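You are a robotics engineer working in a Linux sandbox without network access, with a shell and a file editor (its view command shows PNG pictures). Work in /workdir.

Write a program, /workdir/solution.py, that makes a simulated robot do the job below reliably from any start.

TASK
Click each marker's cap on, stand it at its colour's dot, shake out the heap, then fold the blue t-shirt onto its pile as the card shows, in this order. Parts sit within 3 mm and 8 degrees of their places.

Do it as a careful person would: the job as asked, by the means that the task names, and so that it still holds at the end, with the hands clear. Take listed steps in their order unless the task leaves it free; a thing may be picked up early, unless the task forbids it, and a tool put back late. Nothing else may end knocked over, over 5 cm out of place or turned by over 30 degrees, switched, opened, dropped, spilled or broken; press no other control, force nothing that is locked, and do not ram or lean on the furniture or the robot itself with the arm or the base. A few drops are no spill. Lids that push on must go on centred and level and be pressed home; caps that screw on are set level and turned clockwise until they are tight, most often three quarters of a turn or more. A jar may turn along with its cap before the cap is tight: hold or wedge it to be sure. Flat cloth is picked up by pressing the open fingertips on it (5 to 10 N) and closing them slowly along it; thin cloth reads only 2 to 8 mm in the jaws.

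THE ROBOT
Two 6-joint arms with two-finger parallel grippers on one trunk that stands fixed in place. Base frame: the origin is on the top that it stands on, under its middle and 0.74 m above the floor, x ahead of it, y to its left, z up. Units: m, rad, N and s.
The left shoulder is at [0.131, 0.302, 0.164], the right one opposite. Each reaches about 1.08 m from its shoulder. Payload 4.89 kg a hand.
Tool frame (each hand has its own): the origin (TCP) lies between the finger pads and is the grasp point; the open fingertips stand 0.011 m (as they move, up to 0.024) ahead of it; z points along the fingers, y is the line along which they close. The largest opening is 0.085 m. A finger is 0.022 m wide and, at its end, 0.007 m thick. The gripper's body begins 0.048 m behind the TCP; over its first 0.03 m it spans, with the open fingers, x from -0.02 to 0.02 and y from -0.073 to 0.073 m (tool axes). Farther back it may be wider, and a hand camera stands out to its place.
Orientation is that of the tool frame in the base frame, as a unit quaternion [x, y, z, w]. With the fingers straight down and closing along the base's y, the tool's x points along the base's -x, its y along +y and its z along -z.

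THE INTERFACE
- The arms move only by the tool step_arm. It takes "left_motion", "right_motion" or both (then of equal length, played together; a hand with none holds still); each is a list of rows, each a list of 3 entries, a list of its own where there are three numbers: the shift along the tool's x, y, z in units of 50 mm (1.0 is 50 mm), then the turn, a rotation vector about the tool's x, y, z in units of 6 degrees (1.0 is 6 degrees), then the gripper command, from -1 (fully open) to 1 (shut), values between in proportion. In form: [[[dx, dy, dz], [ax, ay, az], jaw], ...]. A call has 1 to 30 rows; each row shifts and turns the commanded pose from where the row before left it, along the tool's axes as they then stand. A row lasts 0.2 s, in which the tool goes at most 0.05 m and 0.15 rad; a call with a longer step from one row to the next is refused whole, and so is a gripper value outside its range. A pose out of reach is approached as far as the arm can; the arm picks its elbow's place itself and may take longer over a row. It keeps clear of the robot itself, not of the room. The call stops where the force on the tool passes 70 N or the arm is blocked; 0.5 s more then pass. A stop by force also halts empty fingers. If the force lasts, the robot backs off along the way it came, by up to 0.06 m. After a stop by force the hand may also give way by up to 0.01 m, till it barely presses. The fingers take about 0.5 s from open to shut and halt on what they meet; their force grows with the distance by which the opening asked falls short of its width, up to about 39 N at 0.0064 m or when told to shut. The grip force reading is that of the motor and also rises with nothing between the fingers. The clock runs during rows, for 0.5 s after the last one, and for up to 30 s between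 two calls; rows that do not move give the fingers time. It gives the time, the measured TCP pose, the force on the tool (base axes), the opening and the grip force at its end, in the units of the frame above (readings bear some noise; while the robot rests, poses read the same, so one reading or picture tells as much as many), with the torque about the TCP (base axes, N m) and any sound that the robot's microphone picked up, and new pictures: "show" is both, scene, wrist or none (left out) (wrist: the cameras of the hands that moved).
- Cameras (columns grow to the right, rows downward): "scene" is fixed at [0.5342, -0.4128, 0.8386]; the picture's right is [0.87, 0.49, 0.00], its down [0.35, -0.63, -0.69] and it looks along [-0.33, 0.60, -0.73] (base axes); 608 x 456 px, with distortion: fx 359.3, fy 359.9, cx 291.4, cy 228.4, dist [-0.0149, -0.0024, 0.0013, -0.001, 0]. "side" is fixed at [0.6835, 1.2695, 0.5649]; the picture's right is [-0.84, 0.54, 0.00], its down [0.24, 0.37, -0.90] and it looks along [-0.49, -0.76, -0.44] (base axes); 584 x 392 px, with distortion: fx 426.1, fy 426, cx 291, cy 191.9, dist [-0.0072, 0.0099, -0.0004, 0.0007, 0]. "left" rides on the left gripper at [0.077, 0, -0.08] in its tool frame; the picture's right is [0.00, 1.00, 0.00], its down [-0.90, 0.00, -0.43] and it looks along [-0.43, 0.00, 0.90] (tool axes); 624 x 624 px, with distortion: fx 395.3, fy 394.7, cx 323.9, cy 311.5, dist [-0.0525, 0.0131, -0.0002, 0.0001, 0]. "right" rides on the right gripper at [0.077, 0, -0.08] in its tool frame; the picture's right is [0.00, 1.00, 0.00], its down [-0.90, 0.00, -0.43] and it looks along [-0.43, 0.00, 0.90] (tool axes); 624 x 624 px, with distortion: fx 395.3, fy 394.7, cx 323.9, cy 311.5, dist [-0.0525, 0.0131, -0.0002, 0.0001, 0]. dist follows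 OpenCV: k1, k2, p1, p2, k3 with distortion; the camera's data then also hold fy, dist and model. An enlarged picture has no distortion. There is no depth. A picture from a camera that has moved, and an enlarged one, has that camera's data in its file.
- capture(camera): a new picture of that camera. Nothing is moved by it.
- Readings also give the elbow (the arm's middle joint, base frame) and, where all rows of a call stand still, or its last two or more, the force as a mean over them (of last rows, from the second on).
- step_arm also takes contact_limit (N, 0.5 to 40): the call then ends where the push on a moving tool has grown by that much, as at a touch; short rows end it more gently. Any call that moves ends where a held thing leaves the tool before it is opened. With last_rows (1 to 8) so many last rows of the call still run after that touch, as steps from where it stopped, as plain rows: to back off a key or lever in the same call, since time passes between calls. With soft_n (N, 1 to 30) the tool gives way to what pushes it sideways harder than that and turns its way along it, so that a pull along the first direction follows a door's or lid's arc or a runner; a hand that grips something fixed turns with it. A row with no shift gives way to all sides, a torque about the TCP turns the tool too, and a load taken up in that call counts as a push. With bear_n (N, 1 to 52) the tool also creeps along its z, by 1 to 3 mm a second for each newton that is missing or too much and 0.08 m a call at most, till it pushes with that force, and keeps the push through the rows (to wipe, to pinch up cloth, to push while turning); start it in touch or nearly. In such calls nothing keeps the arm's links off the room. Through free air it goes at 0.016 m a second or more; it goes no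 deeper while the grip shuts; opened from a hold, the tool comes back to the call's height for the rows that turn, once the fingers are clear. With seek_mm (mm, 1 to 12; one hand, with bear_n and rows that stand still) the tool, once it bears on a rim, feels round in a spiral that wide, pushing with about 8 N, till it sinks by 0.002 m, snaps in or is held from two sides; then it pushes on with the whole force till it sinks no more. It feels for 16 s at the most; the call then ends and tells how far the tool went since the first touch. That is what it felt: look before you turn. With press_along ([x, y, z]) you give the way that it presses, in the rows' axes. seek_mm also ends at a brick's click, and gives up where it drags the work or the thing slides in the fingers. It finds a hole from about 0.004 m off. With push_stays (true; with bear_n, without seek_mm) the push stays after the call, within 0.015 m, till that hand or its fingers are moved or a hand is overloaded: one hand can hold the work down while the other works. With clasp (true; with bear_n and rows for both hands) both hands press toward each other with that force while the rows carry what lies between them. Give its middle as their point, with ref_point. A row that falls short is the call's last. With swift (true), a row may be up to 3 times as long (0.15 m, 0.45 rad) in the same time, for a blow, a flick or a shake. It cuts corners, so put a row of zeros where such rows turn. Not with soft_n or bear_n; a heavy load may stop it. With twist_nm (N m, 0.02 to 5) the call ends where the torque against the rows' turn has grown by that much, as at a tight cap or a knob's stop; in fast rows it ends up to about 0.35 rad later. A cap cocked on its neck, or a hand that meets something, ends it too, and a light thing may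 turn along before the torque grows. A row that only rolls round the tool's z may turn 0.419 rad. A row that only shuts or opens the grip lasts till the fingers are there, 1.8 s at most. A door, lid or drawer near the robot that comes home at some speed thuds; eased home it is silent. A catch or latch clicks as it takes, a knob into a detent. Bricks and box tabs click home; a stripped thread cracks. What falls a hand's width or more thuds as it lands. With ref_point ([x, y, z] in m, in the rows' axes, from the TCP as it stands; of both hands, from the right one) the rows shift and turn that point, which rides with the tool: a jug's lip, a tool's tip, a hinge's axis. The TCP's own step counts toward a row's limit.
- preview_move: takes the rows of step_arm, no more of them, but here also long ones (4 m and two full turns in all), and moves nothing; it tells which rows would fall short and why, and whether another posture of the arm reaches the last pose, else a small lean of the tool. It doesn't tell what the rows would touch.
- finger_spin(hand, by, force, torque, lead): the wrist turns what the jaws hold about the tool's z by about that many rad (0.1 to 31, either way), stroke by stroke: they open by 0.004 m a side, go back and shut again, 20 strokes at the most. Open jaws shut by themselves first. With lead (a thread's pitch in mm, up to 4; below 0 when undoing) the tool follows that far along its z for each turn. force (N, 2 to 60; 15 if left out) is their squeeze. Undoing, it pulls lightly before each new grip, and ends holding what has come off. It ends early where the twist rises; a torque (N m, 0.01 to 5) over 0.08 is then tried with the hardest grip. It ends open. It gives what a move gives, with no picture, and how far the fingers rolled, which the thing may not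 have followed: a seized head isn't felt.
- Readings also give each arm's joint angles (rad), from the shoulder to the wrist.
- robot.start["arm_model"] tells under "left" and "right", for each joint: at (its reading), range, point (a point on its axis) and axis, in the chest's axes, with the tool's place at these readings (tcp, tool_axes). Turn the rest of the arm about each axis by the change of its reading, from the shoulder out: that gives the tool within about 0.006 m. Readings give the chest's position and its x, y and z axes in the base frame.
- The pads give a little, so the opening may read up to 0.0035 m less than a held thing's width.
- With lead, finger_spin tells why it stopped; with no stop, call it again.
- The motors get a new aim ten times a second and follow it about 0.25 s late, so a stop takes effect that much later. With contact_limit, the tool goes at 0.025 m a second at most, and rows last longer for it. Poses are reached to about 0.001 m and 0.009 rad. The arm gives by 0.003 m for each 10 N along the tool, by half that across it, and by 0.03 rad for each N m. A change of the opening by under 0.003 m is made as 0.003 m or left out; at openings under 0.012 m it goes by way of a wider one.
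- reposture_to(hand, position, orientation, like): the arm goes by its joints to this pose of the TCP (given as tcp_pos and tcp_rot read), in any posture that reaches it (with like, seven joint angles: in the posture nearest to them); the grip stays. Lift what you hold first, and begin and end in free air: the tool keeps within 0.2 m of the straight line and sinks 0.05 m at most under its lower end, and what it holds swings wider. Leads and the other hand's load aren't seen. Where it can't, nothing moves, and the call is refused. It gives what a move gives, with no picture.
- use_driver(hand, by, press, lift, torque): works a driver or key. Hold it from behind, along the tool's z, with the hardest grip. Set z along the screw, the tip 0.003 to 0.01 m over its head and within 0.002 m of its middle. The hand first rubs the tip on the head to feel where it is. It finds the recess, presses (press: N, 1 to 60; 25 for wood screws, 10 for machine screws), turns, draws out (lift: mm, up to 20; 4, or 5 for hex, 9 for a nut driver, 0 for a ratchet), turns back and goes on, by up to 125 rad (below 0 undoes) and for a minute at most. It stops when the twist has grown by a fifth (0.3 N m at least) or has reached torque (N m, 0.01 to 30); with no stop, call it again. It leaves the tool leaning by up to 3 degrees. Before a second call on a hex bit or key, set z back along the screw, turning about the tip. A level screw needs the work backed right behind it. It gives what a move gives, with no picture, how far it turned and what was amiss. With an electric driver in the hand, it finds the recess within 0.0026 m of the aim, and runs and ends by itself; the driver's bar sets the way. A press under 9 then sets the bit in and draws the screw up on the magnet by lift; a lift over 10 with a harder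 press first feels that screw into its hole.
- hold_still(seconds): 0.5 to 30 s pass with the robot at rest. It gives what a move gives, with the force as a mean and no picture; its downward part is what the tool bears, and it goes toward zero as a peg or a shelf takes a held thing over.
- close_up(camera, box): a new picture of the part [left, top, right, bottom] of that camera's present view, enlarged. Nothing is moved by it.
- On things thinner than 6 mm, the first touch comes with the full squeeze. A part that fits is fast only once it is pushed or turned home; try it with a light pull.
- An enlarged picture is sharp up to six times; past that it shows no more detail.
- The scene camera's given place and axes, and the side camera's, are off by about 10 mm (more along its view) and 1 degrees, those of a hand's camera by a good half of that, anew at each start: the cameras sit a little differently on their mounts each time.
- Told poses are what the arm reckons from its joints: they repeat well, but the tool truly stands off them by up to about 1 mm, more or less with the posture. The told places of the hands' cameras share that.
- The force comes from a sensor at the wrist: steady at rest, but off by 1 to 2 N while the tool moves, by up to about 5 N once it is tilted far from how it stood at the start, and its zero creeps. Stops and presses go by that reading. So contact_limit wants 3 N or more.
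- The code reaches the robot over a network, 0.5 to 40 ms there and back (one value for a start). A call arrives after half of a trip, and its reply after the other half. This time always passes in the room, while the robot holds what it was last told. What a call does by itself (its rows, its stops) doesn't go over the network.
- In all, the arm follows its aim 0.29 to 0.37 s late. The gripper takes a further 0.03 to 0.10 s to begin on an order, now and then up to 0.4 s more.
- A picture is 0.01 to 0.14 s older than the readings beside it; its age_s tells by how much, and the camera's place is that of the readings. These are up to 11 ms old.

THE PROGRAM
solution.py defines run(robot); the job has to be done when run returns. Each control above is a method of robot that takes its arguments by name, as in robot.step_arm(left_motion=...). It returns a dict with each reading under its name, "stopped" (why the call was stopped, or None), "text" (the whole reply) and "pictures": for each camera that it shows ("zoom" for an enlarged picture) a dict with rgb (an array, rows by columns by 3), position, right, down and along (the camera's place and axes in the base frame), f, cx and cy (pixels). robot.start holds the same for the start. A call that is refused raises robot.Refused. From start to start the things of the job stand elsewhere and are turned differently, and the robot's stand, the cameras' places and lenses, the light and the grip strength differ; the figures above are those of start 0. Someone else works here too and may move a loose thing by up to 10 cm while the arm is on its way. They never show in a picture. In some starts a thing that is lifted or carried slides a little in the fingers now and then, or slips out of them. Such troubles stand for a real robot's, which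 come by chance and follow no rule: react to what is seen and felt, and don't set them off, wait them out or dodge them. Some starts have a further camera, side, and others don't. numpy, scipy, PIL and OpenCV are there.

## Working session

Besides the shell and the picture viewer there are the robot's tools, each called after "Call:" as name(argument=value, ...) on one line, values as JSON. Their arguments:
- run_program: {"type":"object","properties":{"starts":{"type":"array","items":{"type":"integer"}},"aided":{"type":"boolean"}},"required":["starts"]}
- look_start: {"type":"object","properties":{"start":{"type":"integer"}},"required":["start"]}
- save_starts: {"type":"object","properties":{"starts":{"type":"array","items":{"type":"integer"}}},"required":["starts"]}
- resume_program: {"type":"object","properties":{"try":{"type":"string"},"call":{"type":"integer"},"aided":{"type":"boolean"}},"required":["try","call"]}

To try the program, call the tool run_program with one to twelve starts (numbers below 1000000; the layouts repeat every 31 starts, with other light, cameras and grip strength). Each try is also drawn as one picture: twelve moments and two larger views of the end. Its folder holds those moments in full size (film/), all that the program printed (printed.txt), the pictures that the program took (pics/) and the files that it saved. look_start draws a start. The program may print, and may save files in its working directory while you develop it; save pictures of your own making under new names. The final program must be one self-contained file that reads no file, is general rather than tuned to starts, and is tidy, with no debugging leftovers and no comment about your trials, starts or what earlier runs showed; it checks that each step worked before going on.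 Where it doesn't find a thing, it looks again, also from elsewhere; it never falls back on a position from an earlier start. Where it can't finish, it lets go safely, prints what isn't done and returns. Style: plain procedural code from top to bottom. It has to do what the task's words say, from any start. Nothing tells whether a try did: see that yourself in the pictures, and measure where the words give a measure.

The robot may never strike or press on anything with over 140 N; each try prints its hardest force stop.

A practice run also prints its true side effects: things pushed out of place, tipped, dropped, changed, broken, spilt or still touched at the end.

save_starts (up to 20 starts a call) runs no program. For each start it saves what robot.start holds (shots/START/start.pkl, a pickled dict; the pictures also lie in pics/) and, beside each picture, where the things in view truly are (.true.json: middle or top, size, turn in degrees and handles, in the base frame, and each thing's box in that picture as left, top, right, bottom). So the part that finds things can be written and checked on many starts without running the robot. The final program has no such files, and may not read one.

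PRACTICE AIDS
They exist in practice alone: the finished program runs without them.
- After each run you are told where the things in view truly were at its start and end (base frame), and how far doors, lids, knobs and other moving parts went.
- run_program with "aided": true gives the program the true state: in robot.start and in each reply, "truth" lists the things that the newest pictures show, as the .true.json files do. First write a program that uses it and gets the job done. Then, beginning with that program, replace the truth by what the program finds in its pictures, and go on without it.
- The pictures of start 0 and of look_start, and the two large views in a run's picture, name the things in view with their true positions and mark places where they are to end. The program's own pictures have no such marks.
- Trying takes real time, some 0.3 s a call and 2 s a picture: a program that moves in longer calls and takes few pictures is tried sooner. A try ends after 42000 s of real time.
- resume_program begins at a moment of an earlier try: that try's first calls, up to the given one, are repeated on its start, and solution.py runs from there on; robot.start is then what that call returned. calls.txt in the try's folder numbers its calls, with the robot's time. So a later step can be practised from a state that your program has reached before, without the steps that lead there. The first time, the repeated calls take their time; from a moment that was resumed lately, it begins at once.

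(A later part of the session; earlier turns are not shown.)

```bash
cd /workdir && cat src/shirt.py
```

```text
NECK, GRIP_LINE, ABOUT_AHEAD = 0.476, 0.398, range(75, 130, 5)
FOOT, PILE, PILE_HALF = ARM_BASE * [1, -1, 0], vec(0.35, 0.081, 0.05), np.array([0.122, 0.1075])
# The way of the hands that lay the folded shirt down: toward the collars from the pile's middle, and above the pile's top.
LAYING = [(-0.143, 0.24), (-0.143, 0.185), (-0.081, 0.157), (-0.002, 0.096), (0.056, 0.021)]
# Seconds after which the shirt isn't shaken out anew, and after which nothing more is tried with it.
PATIENCE = 1100, 1500


def inspect(z=0.003):
    """The shirt on the table, seen by both hands' cameras; None if it isn't there."""
    approach({"left": lookout("left", vec(0.31, 0.53, 0) + S["shift"], 0.62, (270, 300, 240, 330), rest()), "right": (*rest(), OPEN)})
    views = [glance("left")]
    approach({"left": ASIDE, "right": lookout("right", vec(0.31, 0.38, 0) + S["shift"], 0.48, (100, 120, 80, 140), ASIDE)})
    views.append(glance("right"))
    keep(S.get("tag", "table"), views)  #D
    return cloth_map(views, z)


def pile_view(z, distance, heading, tilt):
    middle = at(PILE + S["shift"] + S["pile moved"], z)
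    approach({"left": ASIDE, "right": lookout("right", middle, distance, heading + np.array([0, 20, -20, 40]), ASIDE, (tilt, tilt + 10, tilt + 25))})
    return glance("right", False)


def inspect_pile(z):
    """The pile, and what lies on it, from straight above."""
    views = [pile_view(PILE[2], 0.40, 120, 15)]
    keep("pile" if z > 0.05 else "bare", views)  #D
    m = cloth_map(views, z, (-np.inf, boxes()[0, 1, 1] + 0.03))
    if m is None:
        raise Stuck("the pile isn't found")
    return m


def find_pile():
    """The pile's middle, the way in which its collars point and where its print lies."""
    m = inspect_pile(0.047)
    (x, y), _, angle = cv2.minAreaRect((m["points"] * 1000).astype(np.float32))
    S["pile"], S["print"] = vec(x / 1000, y / 1000, (135 + (angle + 45) % 90) * DEG), find_print(m)
    S["pile moved"] = at(S["pile"] - PILE - S["shift"], 0)
    print("pile", S["pile moved"], S["pile"][2] / DEG, _, in_shirt(S["pile"], S["print"]))  #D


def pile_top():
    """A grid of points on the top of the pile, in rows from its folds to its collars."""
    views = [pile_view(0.06, 0.33, heading, tilt) for heading, tilt in [(105, 25), (135, 8), (180, 25)]]
    keep("stereo", views)  #D
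    grid = on_shirt(S["pile"], *np.mgrid[-0.10:0.10:0.001, -0.08:0.08:0.001])
    return grid + relief(views, grid)[..., None] * Z


def ways(lie):
    """The directions up the shirt and to its right."""
    return flat(lie[2]), flat(lie[2] - math.pi / 2)


def in_reach(spot):
    """The nearest spot that is on the table and far enough from the left arm's foot."""
    off_foot = at(spot - FOOT, 0)
    return np.minimum(spot + unit(off_foot) * max(0.128 - np.linalg.norm(off_foot), 0), at(S["table"][1] - 0.012, 0))


def edge_at(m, point, way, depth=0.007):
    """The spot so deep inside the shirt's outline on a line through the point, on the side to which the way leads."""
    points = at(point, 0) + np.arange(-0.06, 0.06, 0.001)[:, None] * way
    inside = np.flatnonzero(read(m, "outside", points) < 0)
    return points[inside.max(initial=0)] - depth * way


def corner_at(m, point, way, within):
    """The point of the shirt near this one that lies farthest along a way."""
    near = m["points"][np.linalg.norm(m["points"] - point[:2], axis=1) < within]
    if not len(near):
        raise Stuck("the shirt's corner isn't where it should be")
    return at(near[(near @ way[:2]).argmax()], 0)


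def end_hold(m, end):
    """A spot just inside this end of the shirt, and the way out from it."""
    out = unit(end - at(m["points"][np.linalg.norm(m["points"] - end[:2], axis=1) < 0.035].mean(0), 0) + 1e-4 * X)
    return in_reach(end - 0.008 * out), out


def hem_hold(m, lie, side):
    up, out = ways(lie)[0], side * ways(lie)[1]
    return in_reach(edge_at(m, corner_at(m, on_shirt(lie, 0, 0.17 * side), out - up, 0.1) + 0.016 * up, out))


def cuff_hold(m, lie, side, u):
    """A spot on the cuff, so far up the shirt, and the way out from it."""
    out = on_shirt((0, 0, lie[2]), -0.575, 0.818 * side)
    return in_reach(edge_at(m, on_shirt(lie, u, side * (0.21 + 0.7 * (u - 0.268))), out)), out


def sleeve_hold(m, lie, side):
    """A spot on the sleeve's upper edge, from which the opposite hem corner hangs lowest, and the way out from it."""
    out = on_shirt((0, 0, lie[2]), 0.84, 0.54 * side)
    return in_reach(edge_at(m, on_shirt(lie, 0.385, 0.2 * side), out, 0.01)), out


def clear_of_shoulder(spots):
    """The shift along the table that brings these spots out from under the left shoulder."""
    return max(0.0, *(0.3 - spot[0] for spot in spots)) * X + 0.05 * Z


def hanging_length():
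    """How far the shirt hangs down from the left hand."""
    top = tip_of("left")
    approach({"right": lookout("right", at(top, 0.3), 0.5, (90, 75, 105), None, (80, 70, 60))})
    v = glance("right")
    keep("hang", [v])  #D
    heights, across = np.arange(top[2] - 0.15, 0.03, -0.004), unit(np.cross(top - v["place"], Z))
    grid = at(top, 0) + heights[:, None, None] * Z + np.arange(-0.16, 0.16, 0.004)[:, None] * across
    labels, count = ndimage.label(ndimage.binary_opening(is_blue(warp(v, grid)) & (warp(v, grid, v["hidden"]) == 0), iterations=2))
    if not count:
        raise Stuck("the shirt doesn't hang from the hand")
    return top[2] - heights[(labels == 1 + np.bincount(labels.ravel())[1:].argmax()).any(1)].min()


def over_the_edge(span, z):
    edge, y = S["table"][1, 0], max(0.24, 0.26 + S["shift"][1])
    return {"right": vec(edge + 0.04, y, z), "left": vec(edge + 0.02, y + span, z)}


def stretch(span):
    """Draws the left hand so far from the right one, or till the shirt between them is taut, and gives the span that it leaves."""
    right = tip_of("right")
    way = unit(tip_of("left") - right)
    if follow(plan({"left": [right + span * way], "right": [right]}), step=0.004, contact_limit=3)["stopped"]:
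        span = np.linalg.norm(tip_of("left") - right) - 0.015
        follow(plan({"left": [right + span * way], "right": [right]}))
    return span


def shake_out(spot, out):
    """Shakes the shirt from this spot, takes its lowest corner with the right hand, shakes it between both and draws it onto the table."""
    edge, dy = S["table"][1, 0], max(S["shift"][1], 0)
    tail, way = vec(edge - 0.105, 0.30 + dy, 0), flat(110 * DEG)
    turn = (V["facing"] - math.atan2(out[1], out[0]) / DEG + 180) % 360 - 180
    free = spot + (clear_of_shoulder([spot]) if spot[1] < 0.65 else 0.05 * Z)
    approach({"right": (*rest(), OPEN)})
    turning = [np.r_[at((free + tail) / 2 + 0.07 * X, 0.6), turn / 2], np.r_[at(tail + 0.07 * way, 0.66), turn]]
    follow(pinch({"left": [spot, free, at(free, 0.3), *turning]}, {"left": out}, 0.03))
    print("turn", turn, lean_of("left"))  #D
    S["lifted"] = True
    for _ in range(2):
        shake(["left"], 0.10, 3)
        length = hanging_length()
        if length > 0.42:
            break
    drawn = min(0.40, length - 0.05)
    follow(plan({"left": [at(tail, length + 0.02), at(tail + 0.10 * way, length - 0.06), at(tail + drawn * way, length + 0.07 - drawn)]}))
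    approach({"right": lookout("right", tail + 0.08 * way, 0.35, (90, 110, 70))})
    views = [glance("right")]
    keep("tail", views)  #D
    m = cloth_map(views, 0.005)
    if m is None:
        raise Stuck("the shirt's lower end isn't seen")
    spot, out = end_hold(m, corner_at(m, vec(1.35, tail[1], 0), -way, 1))
    span = 0.087 + 0.69 * np.linalg.norm((tip_of("left") - spot)[:2]) + 0.9 * tip_of("left")[2]
    slack = over_the_edge(span - 0.04, 0.37)
    pinch({"right": [spot, at(spot, 0.22), slack["right"]]}, {"right": out})
    follow(plan({h: [at(tip_of(h), max(0.22, tip_of(h)[2] + 0.05)), slack[h]] for h in HANDS}))
    span = stretch(span)
    print("length", length, "span", span, force("left"), force("right"), lean_of("left"), lean_of("right"))  #D
    shake(HANDS, 0.09, 2)
    end = vec(edge - 0.18 + 0.27 * dy, 0.29 + 0.8 * dy, 0)
    rights = [over_the_edge(span, 0.14)["right"], at(end + 0.10 * X, 0.07), at(end, 0.012)]
    follow(plan({"right": rights, "left": [r + span * flat(angle * DEG) for r, angle in zip(rights, (93, 113, 134 + 45 * dy))]}))
    release(0.03, HANDS)


def from_rim(lie):
    """How far the spread shirt's hem keeps from the board's rim."""
    return on_shirt(lie, 0, np.array([-0.17, 0.17]))[:, 1].min() - boxes()[0, 1, 1]


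def best_lie():
    """Where the spread shirt fits best between the board, the left arm's foot and the table's edges."""
    edge = outline([1, -1])[0]

    def space(lie):
        points = on_shirt(lie, *edge.T)
        x, y = S["table"][1] - points[:, :2].max(0)
        foot = np.linalg.norm(points - FOOT, axis=1).min() - 0.075
        return min(foot, (x + 0.035) / 2, (y + 0.07) / 3, (from_rim(lie) - 0.005) / 2, 0.015) - 0.01 * lie[1]

    return max((vec(S["table"][1, 0] - 0.008 - 0.17 * math.sin(angle * DEG), y, angle * DEG) for angle in range(92, 108, 2) for y in np.arange(0.24, 0.42, 0.01)), key=space)


def drawing_in(span, right_angle, left_angle):
    """The tracks on which the hands draw the hanging shirt flat over the table's front edge; their turns count from these angles of the shirt."""
    goal, tracks = best_lie(), {h: [] for h in HANDS}
    out, angle, front, end = ways(goal)[1], goal[2] / DEG, over_the_edge(0, 0.37)["right"] + [0.05, 0.025, 0], on_shirt(goal, 0.014, -0.16)
    for point, along, slope, down in [(front, 93, 90, 0), (at(front, 0.14), 95, 90, 0), (at(end + 0.33 * out, 0.10), angle, 60, 0),
                                      (at(end + 0.2 * out, 0.06), angle, 25, 0), (at(end + 0.06 * out, 0.035), angle, 8, 0.55), (at(end, 0.007), angle, 0, 1)]:
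        point[1] = min(point[1], max(S["table"][1, 1] - NECK, end[1]))
        ahead = 0.09 * down * (math.sin(slope * DEG) * Z - math.cos(slope * DEG) * out)
        tracks["right"].append(np.r_[point, along - right_angle])
        tracks["left"].append(np.r_[point + (span - max(0.012, span - 0.366) * down) * unit(0.35 * flat(along * DEG) + ahead), along - left_angle + 35 * down])
    return {h: stroked(track, -0.03 * out) for h, track in tracks.items()}


def spread(m, lie, side):
    """Lifts the shirt by the hem corner and the sleeve of this side, shakes it and draws it flat. Taken by its outer side, it is turned over.
    The more it lay doubled, the wider it is stretched."""
    (cuff, off_cuff), hem, armpit = cuff_hold(m, lie, side, 0.345), hem_hold(m, lie, side), on_shirt(lie, *HALF_SHIRT[2] * [1, side])
    wide = np.interp(len(m["points"]) * CELL ** 2, [0.13, 0.16], [0.392, 0.373])
    span, free = min(np.linalg.norm(hem - armpit) + np.linalg.norm(cuff - armpit), 0.365), clear_of_shoulder([(hem + cuff) / 2])
    drawing = drawing_in(span, lie[2] / DEG, lie[2] / DEG - 35 * side)
    tracks = {h: [spot, spot + free, at(spot + free + 0.03 * X, 0.22)] + drawing[h] for h, spot in [("right", hem), ("left", cuff)]}
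    follow(pinch(tracks, {"right": side * ways(lie)[1], "left": off_cuff})[:3])
    legs = plan(drawing_in(stretch(wide), 93, 93))
    print("span", span, np.linalg.norm(tip_of("left") - tip_of("right")), force("left"), force("right"), len(m["points"]) * CELL ** 2)  #D
    shake(HANDS, 0.09, 2)
    lay(legs[1:], 0.048)


def smooth(m, lie):
    """Draws hem corners and shoulders that lie short of their places outward, which takes the pleats out, and draws the shirt off the board's rim."""
    (up, right), near = ways(lie), from_rim(lie)
    away = (0.03 - near) * (near < 0.012)
    for side in (1, -1):
        hem, seam, shoulder = np.maximum(read(m, "outside", on_shirt(lie, [0, 0.03, 0.455], np.array([0.14, 0.17, 0.115]) * side)), 0)
        shifts = {"right": seam * side * right + (away - hem) * up, "left": (away + 1.1 * shoulder) * up}
        ends = {"right": in_reach(on_shirt(lie, 0.022 + away - min(near, 0), 0.01 + 0.128 * side)), "left": in_reach(on_shirt(lie, 0.425 + away, 0.115 * side))}
        if max(hem, seam, shoulder, away) > 0.008:
            slide({h: (ends[h] - shifts[h], shifts[h], side * right) for h in HANDS})


def find_heap():
    """A spot by which to lift the shirt from the shelf beside the table, and the way out from it."""
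    looks = [(vec(x, 0.95, -0.04) + S["shift"], heading) for x, heading in [(0.02, 200), (0.2, 160), (-0.1, 240)]]
    for _ in range(5):
        target, heading = looks.pop(0)
        approach({"left": lookout("left", target, 0.38, (heading, heading + 30, heading - 30), rest()), "right": (*rest(), OPEN)})
        views = [glance("left")]
        keep("heap", views)  #D
        m = cloth_map(views, -0.03, (S["table"][1, 1], np.inf))
        if m and np.linalg.norm(m["points"].mean(0) - target[:2]) < 0.06:
            out = flat(S["dice"].uniform(188, 197) * DEG)
            return at(edge_at(m, at(m["points"].mean(0), 0) + 0.09 * out, out, 0.008), -0.04), out
        looks.insert(0 if m else len(looks), (at(m["points"].mean(0), -0.04) if m else target, heading))
    raise Stuck("the shirt isn't found")


def any_hold(m, heading):
    """A spot by which to lift the shirt, and the way out from it: its end toward the heading if it lies on the table,
    else its side on the pile, else the heap's edge."""
    points = m["points"] if m else np.zeros((0, 2))
    clear = np.linalg.norm(points - FOOT[:2], axis=1) > 0.24
    free = points[clear & (points[:, 1] > boxes()[0, 1, 1] + 0.035) & (points < S["table"][1] - 0.01).all(1)]
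    if len(free) * CELL ** 2 > 0.003:
        return end_hold(m, at(free[(free @ flat(S["dice"].normal(heading, 15) * DEG)[:2]).argmax()], 0))
    if S.get("lifted"):
        top = pile_top().reshape(-1, 3)
        covered = top[top[:, 2] > PILE[2] + 0.005]
        if len(covered) > 0.12 * len(top):
            armpit = on_shirt(S["pile"], S["dice"].normal(-0.01, 0.01), -0.07, PILE[2])
            return at(covered[np.linalg.norm(covered - armpit, axis=1).argmin()], PILE[2] + 0.008), ways(S["pile"])[0]
    return find_heap()


def crease(u):
    """How far from the middle the sides are folded; the hem's end is narrower, so that it stays hidden under the chest."""
    return 0.089 + 0.027 * u


def fold_side(m, lie, side):
    """Folds this side of the shirt, with its sleeve, onto the back; the inner side comes first. Gives the new map and lie."""
    up, out = ways(lie)[0], side * ways(lie)[1]
    (cuff, off_cuff), tracks = cuff_hold(m, lie, side, 0.33), {}
    for hand, spot, half, turn, pull, stroke in [("right", hem_hold(m, lie, side), crease(0), 0, -0.001, -out),
                                                 ("left", cuff, crease(0.33) + 0.009, 70 * side, 0.013, off_cuff - 2 * (off_cuff @ out) * out)]:
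        flap = side * in_shirt(lie, spot)[1] - half
        arc = [np.r_[spot - across * flap * out + pull * up + (0.007 * across + high * flap) * Z, turn * across / 2] for across, high in [(1, 0.85), (2, 0)]]
        tracks[hand] = [spot] + stroked(arc, 0.03 * stroke)
    legs = pinch(tracks, {"right": out, "left": off_cuff})
    if not attempt(lay, legs, 0.025):
        release(0.03, HANDS)
    S["tag"] = "one" if side < 0 else "strip"  #D
    m = inspect(0.005)
    if m is None:
        raise Stuck("the shirt isn't on the table")
    u, w = outline([1, -1])[0].T
    lie, misses = refine(m, lie, np.c_[u, np.clip(w, 0.002 - crease(u), crease(u) - 0.002 + (side < 0))])
    print("check", side, lie, f"{agreement(misses, 0.008):.2f} {agreement(misses, 0.015):.2f} {np.nanmin(misses):.3f} {np.nanmax(misses):.3f}")  #D
    if agreement(misses, 0.015) < 0.75 + 0.05 * side or np.nanmin(misses) < -0.024:
        raise Stuck("a side's fold isn't straight")
    return m, lie


def look_at_collar(lie):
    """Where the middle of the strip is at the level of its neck, as seen by the hands that hold up its hem."""
    views = sorted((glance(h, False) for h in HANDS), key=lambda v: abs(in_shirt(lie, v["place"])[1]))
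    keep("dragged", views)  #D
    m = cloth_map(views, 0.005, (boxes()[0, 1, 1] + 0.005, np.inf))
    seen, miss = find_collar(m, lie) if m else (lie, 1)
    print("collar", in_shirt(lie, on_shirt(seen, NECK, 0)), seen[2] / DEG, miss, TRUTH[0] and in_shirt(lie, TRUTH[0]["neck"]))  #D
    if miss > 0.004:
        raise Stuck("the collar isn't seen")
    lie = np.r_[on_shirt((*on_shirt(seen, NECK, 0)[:2], lie[2]), -NECK, 0)[:2], lie[2]]
    sides = [in_shirt(lie, edge_at(m, on_shirt(lie, 0.425, s * crease(0.425)), s * ways(lie)[1], 0))[1] for s in (-1, 1)]
    print("sides", sides)  #D
    return on_shirt(lie, NECK, np.mean(sides) * (abs(np.ptp(sides) / 2 - crease(0.425)) < 0.012))


def fold_hem(m, lie):
    """Draws the strip by its hem corners till its upper half lies across the pile, where both hands reach it, and folds the hem up to the collar.
    It halts on the way to look at the collar against the table. Gives the shirt's lie."""
    (up, out), pile, sides = ways(lie), S["pile"], {"right": -1, "left": 1}
    closing = {h: unit(s * out - up) for h, s in sides.items()}
    spots = {h: corner_at(m, on_shirt(lie, 0, s * crease(0)), closing[h], 0.06) - 0.014 * closing[h] for h, s in sides.items()}
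    skew, across = (spots["left"] - spots["right"]) @ up / 2, {h: in_shirt(lie, spot)[1] for h, spot in spots.items()}

    def lie_at(neck, angle):
        return np.r_[(neck - NECK * flat(angle))[:2], angle]

    def tracks(now, turned, steps):
        return {h: [np.r_[on_shirt(now, u + s * skew * math.cos(2 * yaw * DEG), across[h], z), turned - s * (yaw - steps[0][2])] for u, z, yaw in steps]
                for h, s in sides.items()}

    halt, top = lie_at(on_shirt(pile, 0, 0.235), pile[2] - 88 * DEG), [(0.14, 0.205, 18), (0.27, 0.235, 45)]
    first = tracks(halt, (halt[2] - lie[2]) / DEG, [(0.35, 0.115, 0), (0.035, 0.12, 0), *top, (0.27, 0.075, 90), (0.27, 0.15, 90), (0.27, 0.075, 90)])
    follow(pinch({h: [spot, at(spot - 0.02 * up, 0.07)] + first[h] for h, spot in spots.items()}, closing, 0.03, 4)[:5], 0.035)
    neck, hem = look_at_collar(halt), on_shirt(halt, 0.035, 0)
    way, reach = unit(neck - hem), (np.linalg.norm(neck - hem) + 0.447) / 2
    drawn = lie_at(neck - way * (in_shirt(pile, neck)[1] - 0.073) / (way @ ways(pile)[1]), math.atan2(way[1], way[0]))
    if abs(in_shirt(pile, on_shirt(drawn, NECK, 0))[0]) > 0.035:
        raise Stuck("the shirt would miss the pile")
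    back = tracks(halt, 0, [*top[::-1], (0.035, 0.12, 0)])
    over = tracks(drawn, (drawn[2] - halt[2]) / DEG, [top[1], *top, (0.37, 0.15, 80), (GRIP_LINE + 0.015, 0.075, 90)])
    farther = np.r_[on_shirt(drawn, NECK - reach, 0) - hem, 0]
    lay(plan({h: stroked(back[h][1:] + [back[h][-1] + farther] + over[h][1:], 0.016 * (ways(drawn)[0] + s * ways(drawn)[1])) for h, s in sides.items()}), 0.03)
    inspect_pile(0.062)  #D
    print("neck off", TRUTH[0] and np.array(in_shirt(drawn, TRUTH[0]["neck"])) - [NECK, 0], drawn[2] / DEG, reach, skew, across)  #D
    return drawn


def turn_onto_pile(lie):
    """Lifts the folded shirt by hem and shoulders together, turns it and lays it face up on the pile, its collar over the others."""
    up, pile, tracks = ways(lie)[0], S["pile"], {}
    turn = (pile[2] - math.pi - lie[2]) / DEG
    for hand, w in (("left", 0.076), ("right", -0.076)):
        spot = on_shirt(lie, GRIP_LINE + 0.042, -w, PILE[2] + 0.001)
        turning = np.r_[on_shirt(pile, -0.07, -0.05, 0.30) + w * flat(lie[2] + (90 + turn / 2) * DEG), turn / 2]
        laying = [np.r_[on_shirt(pile, u, w, PILE[2] + z), turn] for u, z in LAYING]
        tracks[hand] = [spot, at(spot - 0.11 * up, 0.17), at(spot - 0.16 * up, 0.29), turning] + stroked(laying, 0.08 * ways(pile)[0] + 0.004 * Z)
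    FILM.update(HANDS)  #D
    legs = pinch(tracks, {h: up for h in HANDS}, 0.084, 8)
    follow(legs[:4], 0.035)
    truth("hang")  #D
    lay(legs[4:], 0.025, 0.044)
    FILM.clear()  #D


def pat_down(spot):
    """Presses a bulge on the pile flat."""
    hover, down = plan({"right": [spot + 0.05 * Z, at(spot, PILE[2] + 0.006)]}, {"right": ways(S["pile"])[0]})
    approach({"right": (*hover[0]["right"], 0.025)})
    press(down[-1], 0.025, 8)
    release(0.025, ["right"])


def check_pile():
    """Pats bulges down, and makes sure that the shirt covers the pile squarely and smoothly, with its print and collar on top."""
    m = inspect_pile(0.062)
    shown, (u, w) = find_print(m), in_shirt(S["pile"], m["points"])
    print("on pile", np.array([u.min(), u.max(), w.min(), w.max()]), shown is not None and shown - S["print"])  #D
    oblique()  #D
    if shown is None:
        raise Stuck("the shirt doesn't lie face up on the pile")
    along, across = np.subtract(in_shirt(S["pile"], shown), in_shirt(S["pile"], S["print"]))
    sticks_out = np.minimum(np.abs(w) - PILE_HALF[1] - 0.003, np.abs(w - across) - 0.12).max() > 0
    if abs(along - 0.015) > 0.022 or abs(across) > 0.019 or np.abs(u).max() > PILE_HALF[0] + 0.02 or sticks_out:
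        raise Stuck("the shirt doesn't lie square on the pile")
    for pats in (3, 2, 1, 0):
        top = pile_top()
        heights, level = top[..., 2], np.median(top[..., 2])
        print("heights", level, heights.max(), np.unravel_index(heights.argmax(), heights.shape), "low", np.percentile(heights[:-25], 3), "collar", heights[-20:, 50:-50].mean())  #D
        if heights.max() - level < 0.0135 or not pats:
            break
        pat_down(top[heights == heights.max()][0])
    inspect_pile(0.062)  #D
    if np.percentile(heights[:-25], 3) < PILE[2] or heights.max() - level > 0.02 or heights[-20:, 50:-50].mean() > level:
        raise Stuck("the shirt doesn't lie smoothly on the pile")


def put_shirt_down():
    """Drapes a shirt that is still in hand on the free part of the table."""
    hand = next((h for h in HANDS if S["jaw"][h] == 1 and opening(h) > LAYER / 2 and tip_of(h)[2] > 0.07), None)
    release(0.03, [h for h in HANDS if h != hand])
    if hand:
        middle = vec(S["table"][1, 0] - 0.18, 0.33 + 0.7 * max(S["shift"][1], 0) if hand == "left" else 0.3, 0)
        end = middle + (0.3 * flat(100 * DEG) if hand == "left" else vec(-0.07, 0.05, 0))
        attempt(approach, {"right": (*rest(), OPEN)} if hand == "left" else {"left": ASIDE})
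        for z, lifted in itertools.product((0.56, 0.46, 0.36, 0.2), (0.3, 0)):
            if attempt(lambda: go(*sum(plan({hand: [at(tip_of(hand), max(tip_of(hand)[2], lifted)), at(middle, z), at(end, 0.06)]}), []))):
                return


def flatness(m):
    """The shirt's lie, the share of its outline that is where it belongs if it lies spread face down, and the widest miss."""
    edge, out = outline([1, -1])
    lie, misses = match(m, edge, out, ABOUT_AHEAD)
    misses = misses[~np.isnan(misses) & (on_shirt(lie, *edge.T)[:, :2] < S["table"][1] + 0.015).all(1)]
    face_down = find_print(m) is None and abs(lie[2] / DEG - 100) < 15
    return lie, face_down * ((-0.02 < misses) & (misses < 0.01)).sum() / max(len(misses), 100), misses.max(initial=0)


def lately(done, *steps):
    """The last of the steps that were done, as far back as they were of these kinds."""
    return list(itertools.takewhile(lambda step: step in steps, done[::-1]))


def next_steps(m, done):
    """The steps that would bring the shirt on, the best first, from how it lies and from what was done; each comes with what it has to know."""
    if m:
        lie, share, widest = flatness(m)
        print("open", lie, best_lie(), f"{share:.2f} print {9.0 * (find_print(m) is not None)}", *[f"| {s} {l[2] / DEG:.0f} {max(e, 0):.2f}" for s in (1, -1) for e, l in [find_side(m, s, ABOUT_AHEAD)]], f"rim {from_rim(lie):.3f}")  #D
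        on_table = from_rim(lie) > 0.012 and on_shirt(lie, *HALF_SHIRT[5])[1] < S["table"][1, 1] + 0.03
        if on_table and share > max(0.85, 0.91 - 0.01 * done.count(spread)) and lately(done, fold, smooth).count(fold) < 2:
            yield fold, m, lie
        if share > 0.58 + 0.15 * len(lately(done, smooth)) and widest < 0.07:
            yield smooth, m, lie
        for side in (1, -1) * (lately(done, spread, smooth, fold).count(spread) < 3 + (find_print(m) is not None)):
            clear, lie = find_side(m, side, ABOUT_AHEAD)
            if clear > 0 and 77 < lie[2] / DEG < 116:
                yield spread, m, lie, side
        # Hung by its inner sleeve, the shirt comes to lie with the loose half of its hem underneath, out of the fingers' way.
        for side, needed in [(-1, 0.45), (1, 0.3), (-1, 0.1), (1, 0.1)]:
            clear, lie = find_side(m, side, range(0, 360, 5))
            print("any", side, lie, clear)  #D
            if clear > needed:
                yield shake_out, *sleeve_hold(m, lie, side)


def fold(m, lie):
    for side in (-1, 1):
        m, lie = fold_side(m, lie, side)
    neck, miss = find_collar(m, lie)
    if miss < 0.0028 and abs(in_shirt(lie, on_shirt(neck, NECK, 0))[1]) > 0.018:
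        raise Stuck("the collar isn't in the middle")
    find_pile()
    turn_onto_pile(fold_hem(m, lie))
    check_pile()


def fold_shirt():
    """Shakes the heap out, spreads the shirt and folds it; after each step it looks at what the shirt needs next.
    A step that has left the shirt as it was isn't tried again."""
    find_pile()
    m, done, in_vain, began = None, [], [], S["last"]["time"]
    while len(in_vain) < 12:
        try:
            before, m = m, inspect() if in_vain else None
            if bool(m) != bool(before) or m and (m["body"] ^ before["body"]).sum() * CELL ** 2 > 0.0015:
                in_vain = []
            untried = ((step, *facts) for step, *facts in next_steps(m, done) if (step, facts[2:]) not in in_vain)
            step, *facts = next(untried, None) or (shake_out, *any_hold(m, 295 if done[-1:] == [shake_out] else 50))
            if S["last"]["time"] > began + PATIENCE[step is not shake_out]:
                break
            done, in_vain = done + [step], in_vain + [(step, facts[2:])]
            S["tag"] = {shake_out: "diag", spread: "flat", smooth: "flatter", fold: "x"}[step]  #D
            step(*facts)
            if step is fold:
                return
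        except Stuck as trouble:
            print(f"Setback: {trouble}.")
            failed(trouble)  #D
            S["tag"] = "stuck"  #D
            in_vain.append(None)
            attempt(put_shirt_down)
            attempt(release, 0.04, HANDS)
    raise Stuck("the shirt isn't folded")
```

```bash
cd /workdir && cat src/see.py src/cloth.py src/main.py src/b5.py; cat lg2.py
```

```text
CELL = 0.002
CORNER, CELLS = np.array([-0.3, -0.35]), (500, 800)
HALF_SHIRT = np.array([(0, 0), (0, 0.17), (0.28, 0.175), (0.268, 0.21), (0.359, 0.274), (0.438, 0.152), (0.473, 0.074), (0.486, 0.06), (0.476, 0)])


def hidden_in(v, pile):
    """Where in the picture the robot, or the pile, hides what lies on the table."""
    hidden = np.zeros(v["rgb"].shape[:2], np.uint8)
    for hand, side in zip(HANDS, (-1, 1)):
        foot = np.array([at(ARM_BASE * side, z) * [side, 1, 1] for z in (0.03, 0.1, 0.17)])
        for centres, radii in [(arm(hand, *pose(hand))[2], ARM_RADII), hand_balls(*pose(hand), opening(hand)), (foot, np.full(3, 0.072))]:
            for pixel, depth, radius in zip(project(v, centres), (centres - v["place"]) @ v["axes"][:, 2], radii):
                if depth > 1.5 * radius and np.abs(pixel).max() < 2000:
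                    cv2.circle(hidden, pixel.astype(int).tolist(), int(6 + 1.12 * v["lens"][0, 0] * radius / depth), 1, -1)
    corners = np.array(list(itertools.product(*(boxes()[4] + [[-0.012], [0.012]]).T)))
    if pile and ((corners - v["place"]) @ v["axes"][:, 2]).min() > 0.02:
        cv2.fillConvexPoly(hidden, cv2.convexHull(project(v, corners).astype(np.int32)), 1)
    return hidden


def glance(hand, pile=True):
    v = snap(hand)
    return dict(v, hidden=hidden_in(v, pile))


def is_blue(rgb):
    a, b = chroma(cv2.GaussianBlur(rgb, (0, 0), 0.8))
    return (b > 0.10) & (b - a > 0.28) & (a < 0.02) & (rgb.max(-1) > 20)


def cloth_map(views, z, limits=(-np.inf, np.inf)):
    """The shirt as seen from above at the level z, within limits in y: which cells are seen, and how far each lies outside its outline."""
    grid = np.dstack([*(CORNER[:, None, None] + CELL * np.indices(CELLS)), np.full(CELLS, z)])
    rgb, seen = np.zeros((*CELLS, 3), np.uint8), np.zeros(CELLS, bool)
    for v in views:
        new = warp(v, grid, 255 - 255 * v["hidden"]) == 255
        rgb[new & ~seen], seen = warp(v, grid)[new & ~seen], seen | new
    distance, nearest = ndimage.distance_transform_edt(~seen, return_indices=True)
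    blue = is_blue(rgb[tuple(nearest)]) & (distance < 0.03 / CELL) & (limits[0] < grid[..., 1]) & (grid[..., 1] < limits[1])
    labels, count = ndimage.label(ndimage.binary_opening(ndimage.binary_fill_holes(ndimage.binary_closing(blue, iterations=2))))
    areas = ndimage.sum(seen, labels, range(1, count + 1)) * CELL ** 2
    if not count or areas.max() < 0.004:
        return None
    body = labels == 1 + areas.argmax()
    outside = np.where(body, 0.5 - ndimage.distance_transform_edt(body), ndimage.distance_transform_edt(~body) - 0.5) * CELL
    return {"rgb": rgb, "seen": seen, "body": body & seen, "outside": outside, "points": CORNER + CELL * np.argwhere(body & seen)}


def read(m, layer, points):
    return ndimage.map_coordinates(m[layer].astype(np.float32, copy=False), ((np.asarray(points)[..., :2] - CORNER) / CELL).T, order=1, mode="nearest")


def on_shirt(lie, u, w, z=0.0):
    """The point that lies u up from the middle of the hem and w to its right, for a shirt that lies at (x, y, angle)."""
    return at(lie, z) + np.multiply.outer(u, flat(lie[2])) + np.multiply.outer(w, flat(lie[2] - math.pi / 2))


def in_shirt(lie, points):
    offset = np.asarray(points)[..., :2] - lie[:2]
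    return offset @ flat(lie[2])[:2], offset @ flat(lie[2] - math.pi / 2)[:2]


def outline(sides):
    """Points (u, w) along these sides of the flat shirt, a centimetre apart, and the way out from each."""
    legs = [(np.linspace(a, b, math.ceil(np.linalg.norm(b - a) / 0.01), endpoint=False), unit((b - a)[::-1] * [-1, 1])) for a, b in zip(HALF_SHIRT, HALF_SHIRT[1:])]
    edge, out = np.vstack([points for points, _ in legs]), np.vstack([np.tile(way, (len(points), 1)) for points, way in legs])
    return np.vstack([edge * [1, s] for s in sides]), np.vstack([out * [1, s] for s in sides])


def refine(m, lie, edge):
    """The lie near this one at which the edge best follows the shirt's outline, and the misses at those of its points that are seen."""
    seen = read(m, "seen", on_shirt(lie, *edge.T)) > 0.5
    fit = least_squares(lambda x: read(m, "outside", on_shirt(x, *edge[seen].T)), lie, x_scale=[1, 1, 4], diff_step=1e-3, loss="cauchy", f_scale=0.005, max_nfev=30)
    return fit.x, np.where(seen, read(m, "outside", on_shirt(fit.x, *edge.T)), np.nan)


def match(m, edge, out, angles):
    """The lie, anywhere and at about one of these angles, at which the edge best follows the shirt's outline, and its misses."""
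    low, high = ((m["points"].min(0) - 0.05 - CORNER) / CELL).astype(int).clip(0), ((m["points"].max(0) + 0.05 - CORNER) / CELL).astype(int)
    signs = np.where(m["body"], 1.0, -1.0 * m["seen"])[low[0]:high[0]:2, low[1]:high[1]:2].astype(np.float32)
    middle, best = edge.mean(0), (-np.inf,)
    for angle in np.array(angles) * DEG:
        kernel = np.zeros((181, 181), np.float32)
        for offset in (-0.03, -0.016, -0.006, 0.006, 0.016):
            cells = np.round(on_shirt((0, 0, angle), *(edge - middle + offset * out).T)[:, :2] / (2 * CELL)).astype(int) + 90
            np.add.at(kernel, tuple(cells.T), 1 if offset < 0 else -1.5)
        scores = cv2.filter2D(np.pad(signs, 1, constant_values=-1), -1, kernel, borderType=cv2.BORDER_REPLICATE)[1:-1, 1:-1]
        place = CORNER + CELL * (low + 2 * np.array(np.unravel_index(scores.argmax(), scores.shape)))
        best = max(best, (scores.max(), np.r_[on_shirt((*place, angle), *-middle)[:2], angle]), key=lambda b: b[0])
    return refine(m, best[1], edge)


def agreement(misses, within):
    """The share of an edge that lies so near the outline, where unseen points count half."""
    unseen = np.isnan(misses)
    return ((np.abs(misses[~unseen]) < within).sum() + 0.5 * unseen.sum()) / len(misses)


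def side_piece(side):
    """The outline from the hem to the shoulder, in which the armpit counts threefold."""
    edge, out = outline([side])
    counts = (np.abs(edge[:, 1]) > 0.1) * (edge[:, 0] > 0.02) * (1 + 2 * (np.linalg.norm(np.abs(edge) - HALF_SHIRT[2], axis=1) < 0.045))
    return np.repeat(edge, counts, axis=0), np.repeat(out, counts, axis=0)


def top_piece(side):
    """The outline from this side's cuff over the collar to the other shoulder."""
    edge, out = outline([1, -1])
    top = (edge[:, 0] > 0.305) & (edge[:, 1] * side > -0.15)
    return edge[top], out[top]


def find_side(m, side, angles):
    """How clearly this side of the shirt shows in the outline (above 0 if it does), and the lie that it tells."""
    fits = [(*match(m, *piece(side), angles), needed) for piece, needed in [(side_piece, 0.73 - 0.05 * side), (top_piece, 0.845)]]
    return max((((agreement(misses, 0.013) - needed) / (1 - needed), lie) for lie, misses, needed in fits), key=lambda fit: fit[0])


def find_print(m):
    """The middle of the yellow and red print on the shirt's front; None if it doesn't show."""
    a, b = chroma(m["rgb"])
    cells = np.argwhere(m["body"] & (m["outside"] < -0.008) & (b - a < np.median((b - a)[m["body"]]) - 0.7))
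    return CORNER + CELL * cells.mean(0) if len(cells) * CELL ** 2 > 0.0004 else None


def relief(views, grid):
    """The cloth's height over a millimetre grid: the level at which the views agree best on its grain."""
    grains, levels, scores = [], np.arange(0.03, 0.125, 0.001), []
    for v in views:
        light = np.log(v["rgb"].sum(-1, dtype=np.float32) + 20)
        grain = cv2.GaussianBlur(light, (0, 0), 0.8) - cv2.GaussianBlur(light, (0, 0), 3)
        grains.append(grain / np.sqrt(cv2.GaussianBlur(grain ** 2, (0, 0), 4) + 1e-6) * (1 - v["hidden"]))
    for z in levels:
        laid = np.array([warp(v, grid + z * Z, grain) for v, grain in zip(views, grains)])
        scores.append(cv2.GaussianBlur(laid.sum(0) ** 2 - (laid ** 2).sum(0), (0, 0), 5))
    heights = ndimage.median_filter(levels[ndimage.gaussian_filter1d(scores, 1, axis=0).argmax(0)], 11)
    patches = ndimage.label(ndimage.morphological_gradient(heights, 3) < 0.0045)[0]
    stray = (patches == 0) | (np.bincount(patches.ravel())[patches] < 900)
    return heights[tuple(ndimage.distance_transform_edt(stray, return_indices=True)[1])]


def find_collar(m, lie):
    """The lie near this one at which the shirt's neck follows the outline, and how well it does."""
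    edge, out = outline([1, -1])
    neck = np.abs(edge[:, 1]) < 0.085
    edge, neck = edge[neck & (edge[:, 0] > 0.4)], on_shirt(lie, 0.476, 0)
    best = (np.inf,)
    for angle in lie[2] + np.arange(-14, 15, 2) * DEG:
        origins = on_shirt((*neck[:2], angle), *np.meshgrid(np.arange(-0.06, 0.061, 0.003) - 0.476, np.arange(-0.04, 0.041, 0.003))).reshape(-1, 1, 3)
        misses = read(m, "outside", (origins + on_shirt((0, 0, angle), *edge.T)).reshape(-1, 3)).reshape(len(origins), -1)
        scores = np.minimum(np.abs(misses), 0.01).mean(1) + 0.002 * (angle - lie[2]) ** 2
        best = min(best, (scores.min(), np.r_[origins[scores.argmin(), 0, :2], angle]), key=lambda b: b[0])
    return best[1], best[0]


FILM = set()  #D
LAYER = 0.0008
LEANS = np.array([(heading, tilt) for heading in range(0, 360, 20) for tilt in (-30, -15, 0, 15, 30, 45, 58)], float)


def fingers_at(point, R, width=0.0):
    """The tool's place at which the lowest edge of the fingertips is at the point."""
    return np.array(point, float) - R[..., 2] * tip_ahead(width) + R[..., 0] * 0.011 * np.clip(R[..., 2:, 0] / 0.25, -1, 1)


def tip_of(hand):
    p, R = pose(hand)
    return p - fingers_at(np.zeros(3), R, opening(hand))


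def lean_of(hand):
    R = pose(hand)[1]
    return np.array([math.atan2(-R[0, 1], R[1, 1]) / DEG + 180, math.asin(R[2, 0]) / DEG])


def options(hand, point, leans, sway):
    """The poses with these leans that bring the fingertips to the point and leave the arm room."""
    R = sway @ Rot.from_euler("ZY", leans * [1, -1], degrees=True).as_matrix() @ tool()
    p = fingers_at(point, R)
    roll, margin, spheres = arm(hand, p, R)
    table = {"p": p, "R": R, "roll": roll, "spheres": spheres, "free": gaps(margin, spheres), "lean": leans}
    return {key: column[table["free"] > 0.003] for key, column in table.items()}


def cramp(gap):
    return (np.maximum(0.03 - gap, 0) / 0.012) ** 4


def plan(given, closing=None, slant=0.0, spacing=0.09):
    """Legs of tool poses that take each hand's fingertips along its track, with room for both arms. A track's points are (x, y, z)
    or (x, y, z, degrees by which the hand has turned). The hands go on from where they are; or, given the ways in which their fingers
    should close at the second point, they begin at the first."""
    tracks = {h: np.array([np.r_[point, 0][:4] for point in [tip_of(h)] * (closing is None) + list(t)]) for h, t in given.items()}
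    lengths = np.max([np.linalg.norm(np.diff(t, axis=0) * [1, 1, 1, 0.002], axis=1) for t in tracks.values()], axis=0)
    marks = np.r_[0, np.cumsum(np.maximum(np.ceil(lengths / spacing), 1))].astype(int)
    points = {h: np.transpose([np.interp(np.arange(marks[-1] + 1), marks, column) for column in t.T]) for h, t in tracks.items()}
    stages, total = [], 0
    for k in range(marks[-1] + 1):
        stage, cost = {}, {}
        for hand in HANDS:
            if hand not in tracks or (k == 0 and closing is None):
                p, R = pose(hand)
                roll, _, spheres = arm(hand, p[None], R[None])
                stage[hand] = {"p": p[None], "R": R[None], "roll": roll, "spheres": spheres, "free": np.ones(1), "lean": lean_of(hand)[None], "turned": 0}
            else:
                first = lean_of(hand)[0] if closing is None else math.atan2(closing[hand][1], closing[hand][0]) / DEG + 90
                sway = spin(np.cross(Z, closing[hand]), slant) if closing and k <= marks[1] else np.eye(3)
                stage[hand] = options(hand, points[hand][k, :3], LEANS + [first + points[hand][k, 3], 0], sway) | {"turned": points[hand][k, 3]}
            if not len(stage[hand]["p"]):
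                raise Stuck("an arm can't reach the shirt")
            cost[hand] = cramp(stage[hand]["free"]) + 0.3 * (stage[hand]["lean"][:, 1] / 30) ** 2
            if hand in tracks and k > 0:
                cost[hand] = cost[hand] + 8 * np.sin((stage[hand]["lean"][:, 0] - first - points[hand][k, 3]) * DEG) ** 2
            if k == marks[1] and hand in (closing or ()):
                cost[hand] = cost[hand] + 2 * (stage[hand]["lean"][:, 1] / 30) ** 2 + 20 * np.cross(stage[hand]["R"][:, :, 1], closing[hand])[:, 2] ** 2
        gap = np.array([apart(spheres, stage["right"]["spheres"]) for spheres in stage["left"]["spheres"]])
        here = cost["left"][:, None] + cost["right"] + cramp(gap) + 1e6 * (gap < 0.003) * (k > 0 or closing is not None)
        for hand in HANDS * (k > 0):
            now, before = stage[hand], stages[-1][hand]
            change = np.abs((now["lean"] - before["lean"][:, None] - [now["turned"] - before["turned"], 0] + 180) % 360 - 180) / [20, 15]
            jump = (change.max(-1) > 1.6) | (np.abs(now["roll"] - before["roll"][:, None]) > 2)
            ways = total[:, None, :] + (2 * (change ** 2).sum(-1) + 1e6 * jump)[:, :, None]
            now["from"], total = ways.argmin(0).T, ways.min(0).T
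        total = total + here
        stages.append(stage)
    i, j = np.unravel_index(total.argmin(), total.shape)
    poses = []
    for stage in stages[::-1]:
        poses.insert(0, {h: (stage[h]["p"][n], stage[h]["R"][n]) for h, n in zip(HANDS, (i, j))})
        if "from" in stage["left"]:
            j = stage["right"]["from"][i, j]
            i = stage["left"]["from"][j, i]
    between = [arm(h, *stacked([q for a, b in zip(poses, poses[1:]) for q in line(a[h], b[h], 3)]))[2] for h in HANDS]
    if spacing > 0.04 and (total.min() >= 1e6 or apart(*between).min() < 0.003):
        return plan(given, closing, slant, 0.03)
    if total.min() >= 1e6:
        raise Stuck("the arms have no room for a move with the shirt")
    S["plan cost"] = total.min()  #D
    return [[{h: stop[h] for h in tracks} for stop in poses[a:b]] for a, b in zip(np.r_[0, marks[:-1] + 1], marks + 1)][closing is None:]


def follow(legs, step=0.048, **kw):
    """Plays planned legs with the shirt in hand."""
    reply = go(*sum(legs, []), step=step, **kw)
    if any(opening(h) < LAYER for h in legs[0][0]):
        raise Stuck("the shirt slipped out of the fingers")
    return reply


def stroked(track, stroke):
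    """The track with two more points: to stroke the edge flat once it is let go, and to rise from it."""
    end = np.r_[track[-1], 0][:4]
    return list(track) + [end + np.r_[stroke, 0], end + np.r_[stroke + 0.07 * Z, 0]]


def lay(legs, step, width=0.028):
    """Carries the shirt along all but the last two legs, opens the fingers and goes on along those."""
    *carry, stroke, rise = legs
    follow(carry, step)
    film("over", FILM)  #D
    FILM and truth("over")  #D
    opened = {h: (0.7 * p + 0.3 * stroke[-1][h][0], R, width) for h, (p, R) in carry[-1][-1].items()}
    go(opened | {"rows": 3}, stroke[-1] | {"step": 0.012}, *rise)


def press(poses, width, push):
    """Lowers the open fingertips to these poses and presses them on the cloth."""
    go(*({h: (p + 0.011 / R[2, 2] * R[:, 2] + above * Z, R, width) for h, (p, R) in poses.items()} | {"step": step} for above, step in [(0.016, 0.035), (0, 0.009)]))
    unloaded, short = {h: force(h) for h in poses}, list(poses)
    for _ in range(3):
        go({h: pose(h) for h in short} | {"rows": 3}, bear_n=push)
        print("press", *[f"{h[0]} {(unloaded[h] - force(h)) @ pose(h)[1][:, 2]:.1f} {tip_of(h)[2]:.4f}" for h in short])  #D
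        short = [h for h in short if (unloaded[h] - force(h)) @ pose(h)[1][:, 2] < 0.55 * push]
        if not short:
            break


def slide(moves):
    """Presses on the cloth and draws it along the table; each hand has its spot, its shift and the way along which its fingers stand."""
    tracks = {h: [spot + 0.07 * Z, spot, spot + shift, spot + shift + 0.05 * Z] for h, (spot, shift, _) in moves.items()}
    hover, down, _, rise = plan(tracks, {h: way for h, (_, _, way) in moves.items()})
    approach({h: (p, R, 0.02) for h, (p, R) in hover[0].items()})
    press(down[-1], 0.02, 7)
    go({h: (pose(h)[0] + shift, pose(h)[1]) for h, (_, shift, _) in moves.items()}, step=0.006, bear_n=7)
    say("slide " + " ".join(f"{h[0]}{lean_of(h).round()} {moves[h][1][:2]}" for h in moves))  #D
    go({h: (pose(h)[0] + 0.015 * Z, pose(h)[1]) for h in moves}, *rise)


def gather(poses, width):
    """Presses the fingertips on the cloth and closes them along it."""
    press(poses, width, 10)
    go(*({h: (*pose(h), gap) for h in poses} for gap in np.r_[np.linspace(width, 0.015, 4)[1:], 0, 0]), bear_n=10)


def sweep_up(poses, width, closing):
    """Pins a thick edge with the inner fingers while the outer ones skim along and sweep it up; for that the hands lean more as they close."""
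    def closed_to(gap, above=0.0):
        lean, stop = min(0.0098 / (gap + 0.007), 0.27), {}
        for hand, (p, R) in poses.items():
            out = closing[hand]
            tips = p - fingers_at(np.zeros(3), R) - (width - gap) / 2 * out + (above + (gap / 2 + 0.007) * lean) * Z
            R = spin(np.cross(Z, out), lean + R[2, 1] * np.sign(R[:, 1] @ out)) @ R
            stop[hand] = fingers_at(tips, R, gap), R, gap * (gap > 0.01)
        return stop

    go(closed_to(width, 0.025), closed_to(width) | {"step": 0.009})
    say("on")  #D
    film("on", FILM & set(closing))  #D
    go(*map(closed_to, np.r_[np.linspace(width, 0.015, 8)[1:], 0.007, 0.007]), bear_n=10)
    film("took", FILM & set(closing))  #D


def pinch(tracks, closing, width=0.028, layers=2):
    """Pinches so many layers at the cloth's edge, at the first point of each hand's track, and farther in if it gets too few.
    The fingers close along the given ways out of the cloth. Gives the legs that are planned from there on."""
    hover, down, *legs = plan({h: [t[0] + 0.07 * Z] + t for h, t in tracks.items()}, closing, (layers > 2) * layers / 60)
    approach({h: (p, R, width) for h, (p, R) in hover[0].items()})
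    for farther in (0, 0.004, 0.009):
        poses = {h: (down[-1][h][0] - farther * out, down[-1][h][1]) for h, out in closing.items()}
        if farther:
            release(0.02, closing)
        if layers > 4:
            sweep_up(poses, width, closing)
        else:
            gather(poses, width + farther)
        say("pinch " + " ".join(f"{h[0]}{lean_of(h).round()}" for h in tracks) + f" cost {S['plan cost']:.0f}")  #D
        closing = {h: out for h, out in closing.items() if opening(h) < (0.65 * layers + 0.4) * LAYER}
        if not closing:
            return legs
    raise Stuck("the fingers didn't get hold of the shirt")


def release(width, hands):
    go({h: (*pose(h), width) for h in hands} | {"rows": 3}, {h: (pose(h)[0] + 0.05 * (tip_of(h)[2] < 0.12) * Z, pose(h)[1]) for h in hands} | {"step": 0.026})


def shake(hands, size, n):
    now = {h: pose(h) for h in hands}
    follow([[{h: (p - Z * down, R) for h, (p, R) in now.items()} for down in [size, 0] * n + [0, 0]]], step=0.14, swift=True)


def put_block_back():
    """Slides the marker block to where it stood at first, and looks whether the markers still stand in it."""
    approach({"left": ASIDE, "right": (*rest(), OPEN)})
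    find_block()
    slide_block(np.zeros(3))
    for colour in COLOURS:
        if (colour, "standing") in S["rods"] and not stands(colour):
            del S["rods"][colour, "standing"]


def let_go():
    attempt(put_shirt_down)
    attempt(release, 0.04, HANDS)
    attempt(approach, {"left": ASIDE, "right": (*PARK["right"], OPEN)})


def run(robot):
    begin(robot)
    prepare()  #D
    folded = False
    if attempt(set_up_cameras) or attempt(set_up_cameras):
        attempt(place_markers)
        folded = not loose_markers() and attempt(fold_shirt)
        attempt(put_block_back)
        if folded and loose_markers():
            attempt(place_markers)
            attempt(put_block_back)
    for colour in loose_markers():
        print(f"Not done: the {colour} marker doesn't stand capped at its dot.")
    if not folded:
        print("Not done: the blue t-shirt isn't folded onto its pile.")
    let_go()
    print("RESULT", loose_markers(), folded, S["last"]["time"])  #D


ORDER = [186 + k for k in (4, 8, 9, 10, 11, 19, 22, 23, 13, 2, 0, 1)]


def run(robot):
    begin(robot)
    prepare()
    n = ORDER.index(START) if START in ORDER else int(_os.environ.get("N", 0))
    def one(step, *facts):
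        S["tag"] = {shake_out: "diag", spread: "flat"}[step]
        if not attempt(step, *facts):
            S["tag"] = "stuck"
            attempt(put_shirt_down)
            attempt(release, 0.04, HANDS)
        return inspect()
    def job():
        quick_setup()
        pretend_slid()
        find_pile()
        V["facing"] = (35, 75)[n % 2]
        m = one(shake_out, *find_heap())
        for k in range(4):
            V["facing"] = (125, 75)[n // 2 % 2]
            found = next((f for f in next_steps(m, []) if f[0] in (spread, shake_out)), None)
            m = one(*(found if found and k != 1 else (shake_out, *any_hold(m, 310))))
        next(next_steps(m, []), None)
    guarded(job)
import glob,re,sys
for r in sys.argv[1:]:
  for d in sorted(glob.glob(f'runs/{r}*')):
    out=[]
    for l in open(d+'/log.txt').read().splitlines():
        if l.startswith('   truth'): continue
        if m:=re.match(r'open \[.*?([\d.]+)\s*\] .*\] ([\d.]+) print ([\d.]+) \| 1 (-?\d+) ([\d.]+) \| -1 (-?\d+) ([\d.]+)',l): out.append(f"\n  <{m[2]}{'u' if float(m[3])>4 else 'd'} {m[4]}:{m[5]} {m[6]}:{m[7]}>")
        elif m:=re.match(r'\[pinch (.*) cost (\d+)\] t=([\d.]+).*w([\d.]+) \|.*w([\d.]+)',l): out.append('P'+','.join(f"{h}{int(float(t))}={float(m[4 if h=='l' else 5])*1e4:.0f}" for h,t in re.findall(r'([lr])\[\s*\S+\s+(\S+?)\]',m[1]))+f"@{float(m[3]):.0f}")
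        elif m:=re.match(r'\[slide (.*)\] t=',l): out.append('S'+','.join(f"{(float(a)**2+float(b)**2)**.5*1e3:.0f}" for a,b in re.findall(r'\] \[\s*(\S+)\s+(\S+?)\s*\]',m[1])))
        elif m:=re.match(r'length ([\d.]+) span ([\d.]+)',l): out.append(f"L{float(m[1]):.2f}/{float(m[2]):.2f}")
        elif m:=re.match(r'check (-?1) .*\] (.*)',l): out.append(f"chk[{m[2]}]")
        elif m:=re.match(r'neck off (\[.*?\])',l): out.append("neck"+m[1])
        elif m:=re.match(r'heights (\S+) (\S+) .*?\((\d+)\).*?\((\d+)\)\) low (\S+) collar (\S+)',l): out.append("H"+"/".join(f"{float(m[k])*1e3:.0f}" for k in (1,2,5,6))+f"({m[3]},{m[4]})")
        elif re.match('STUCK|CRASH|failed|on pile|Trace',l): out.append('!'+re.sub(r"'|fold_shirt', |; the commanded pose is now the measured one|a move was stopped: ","",l)[:150]+'!')
    print('==',d[5:],' '.join(out))
```

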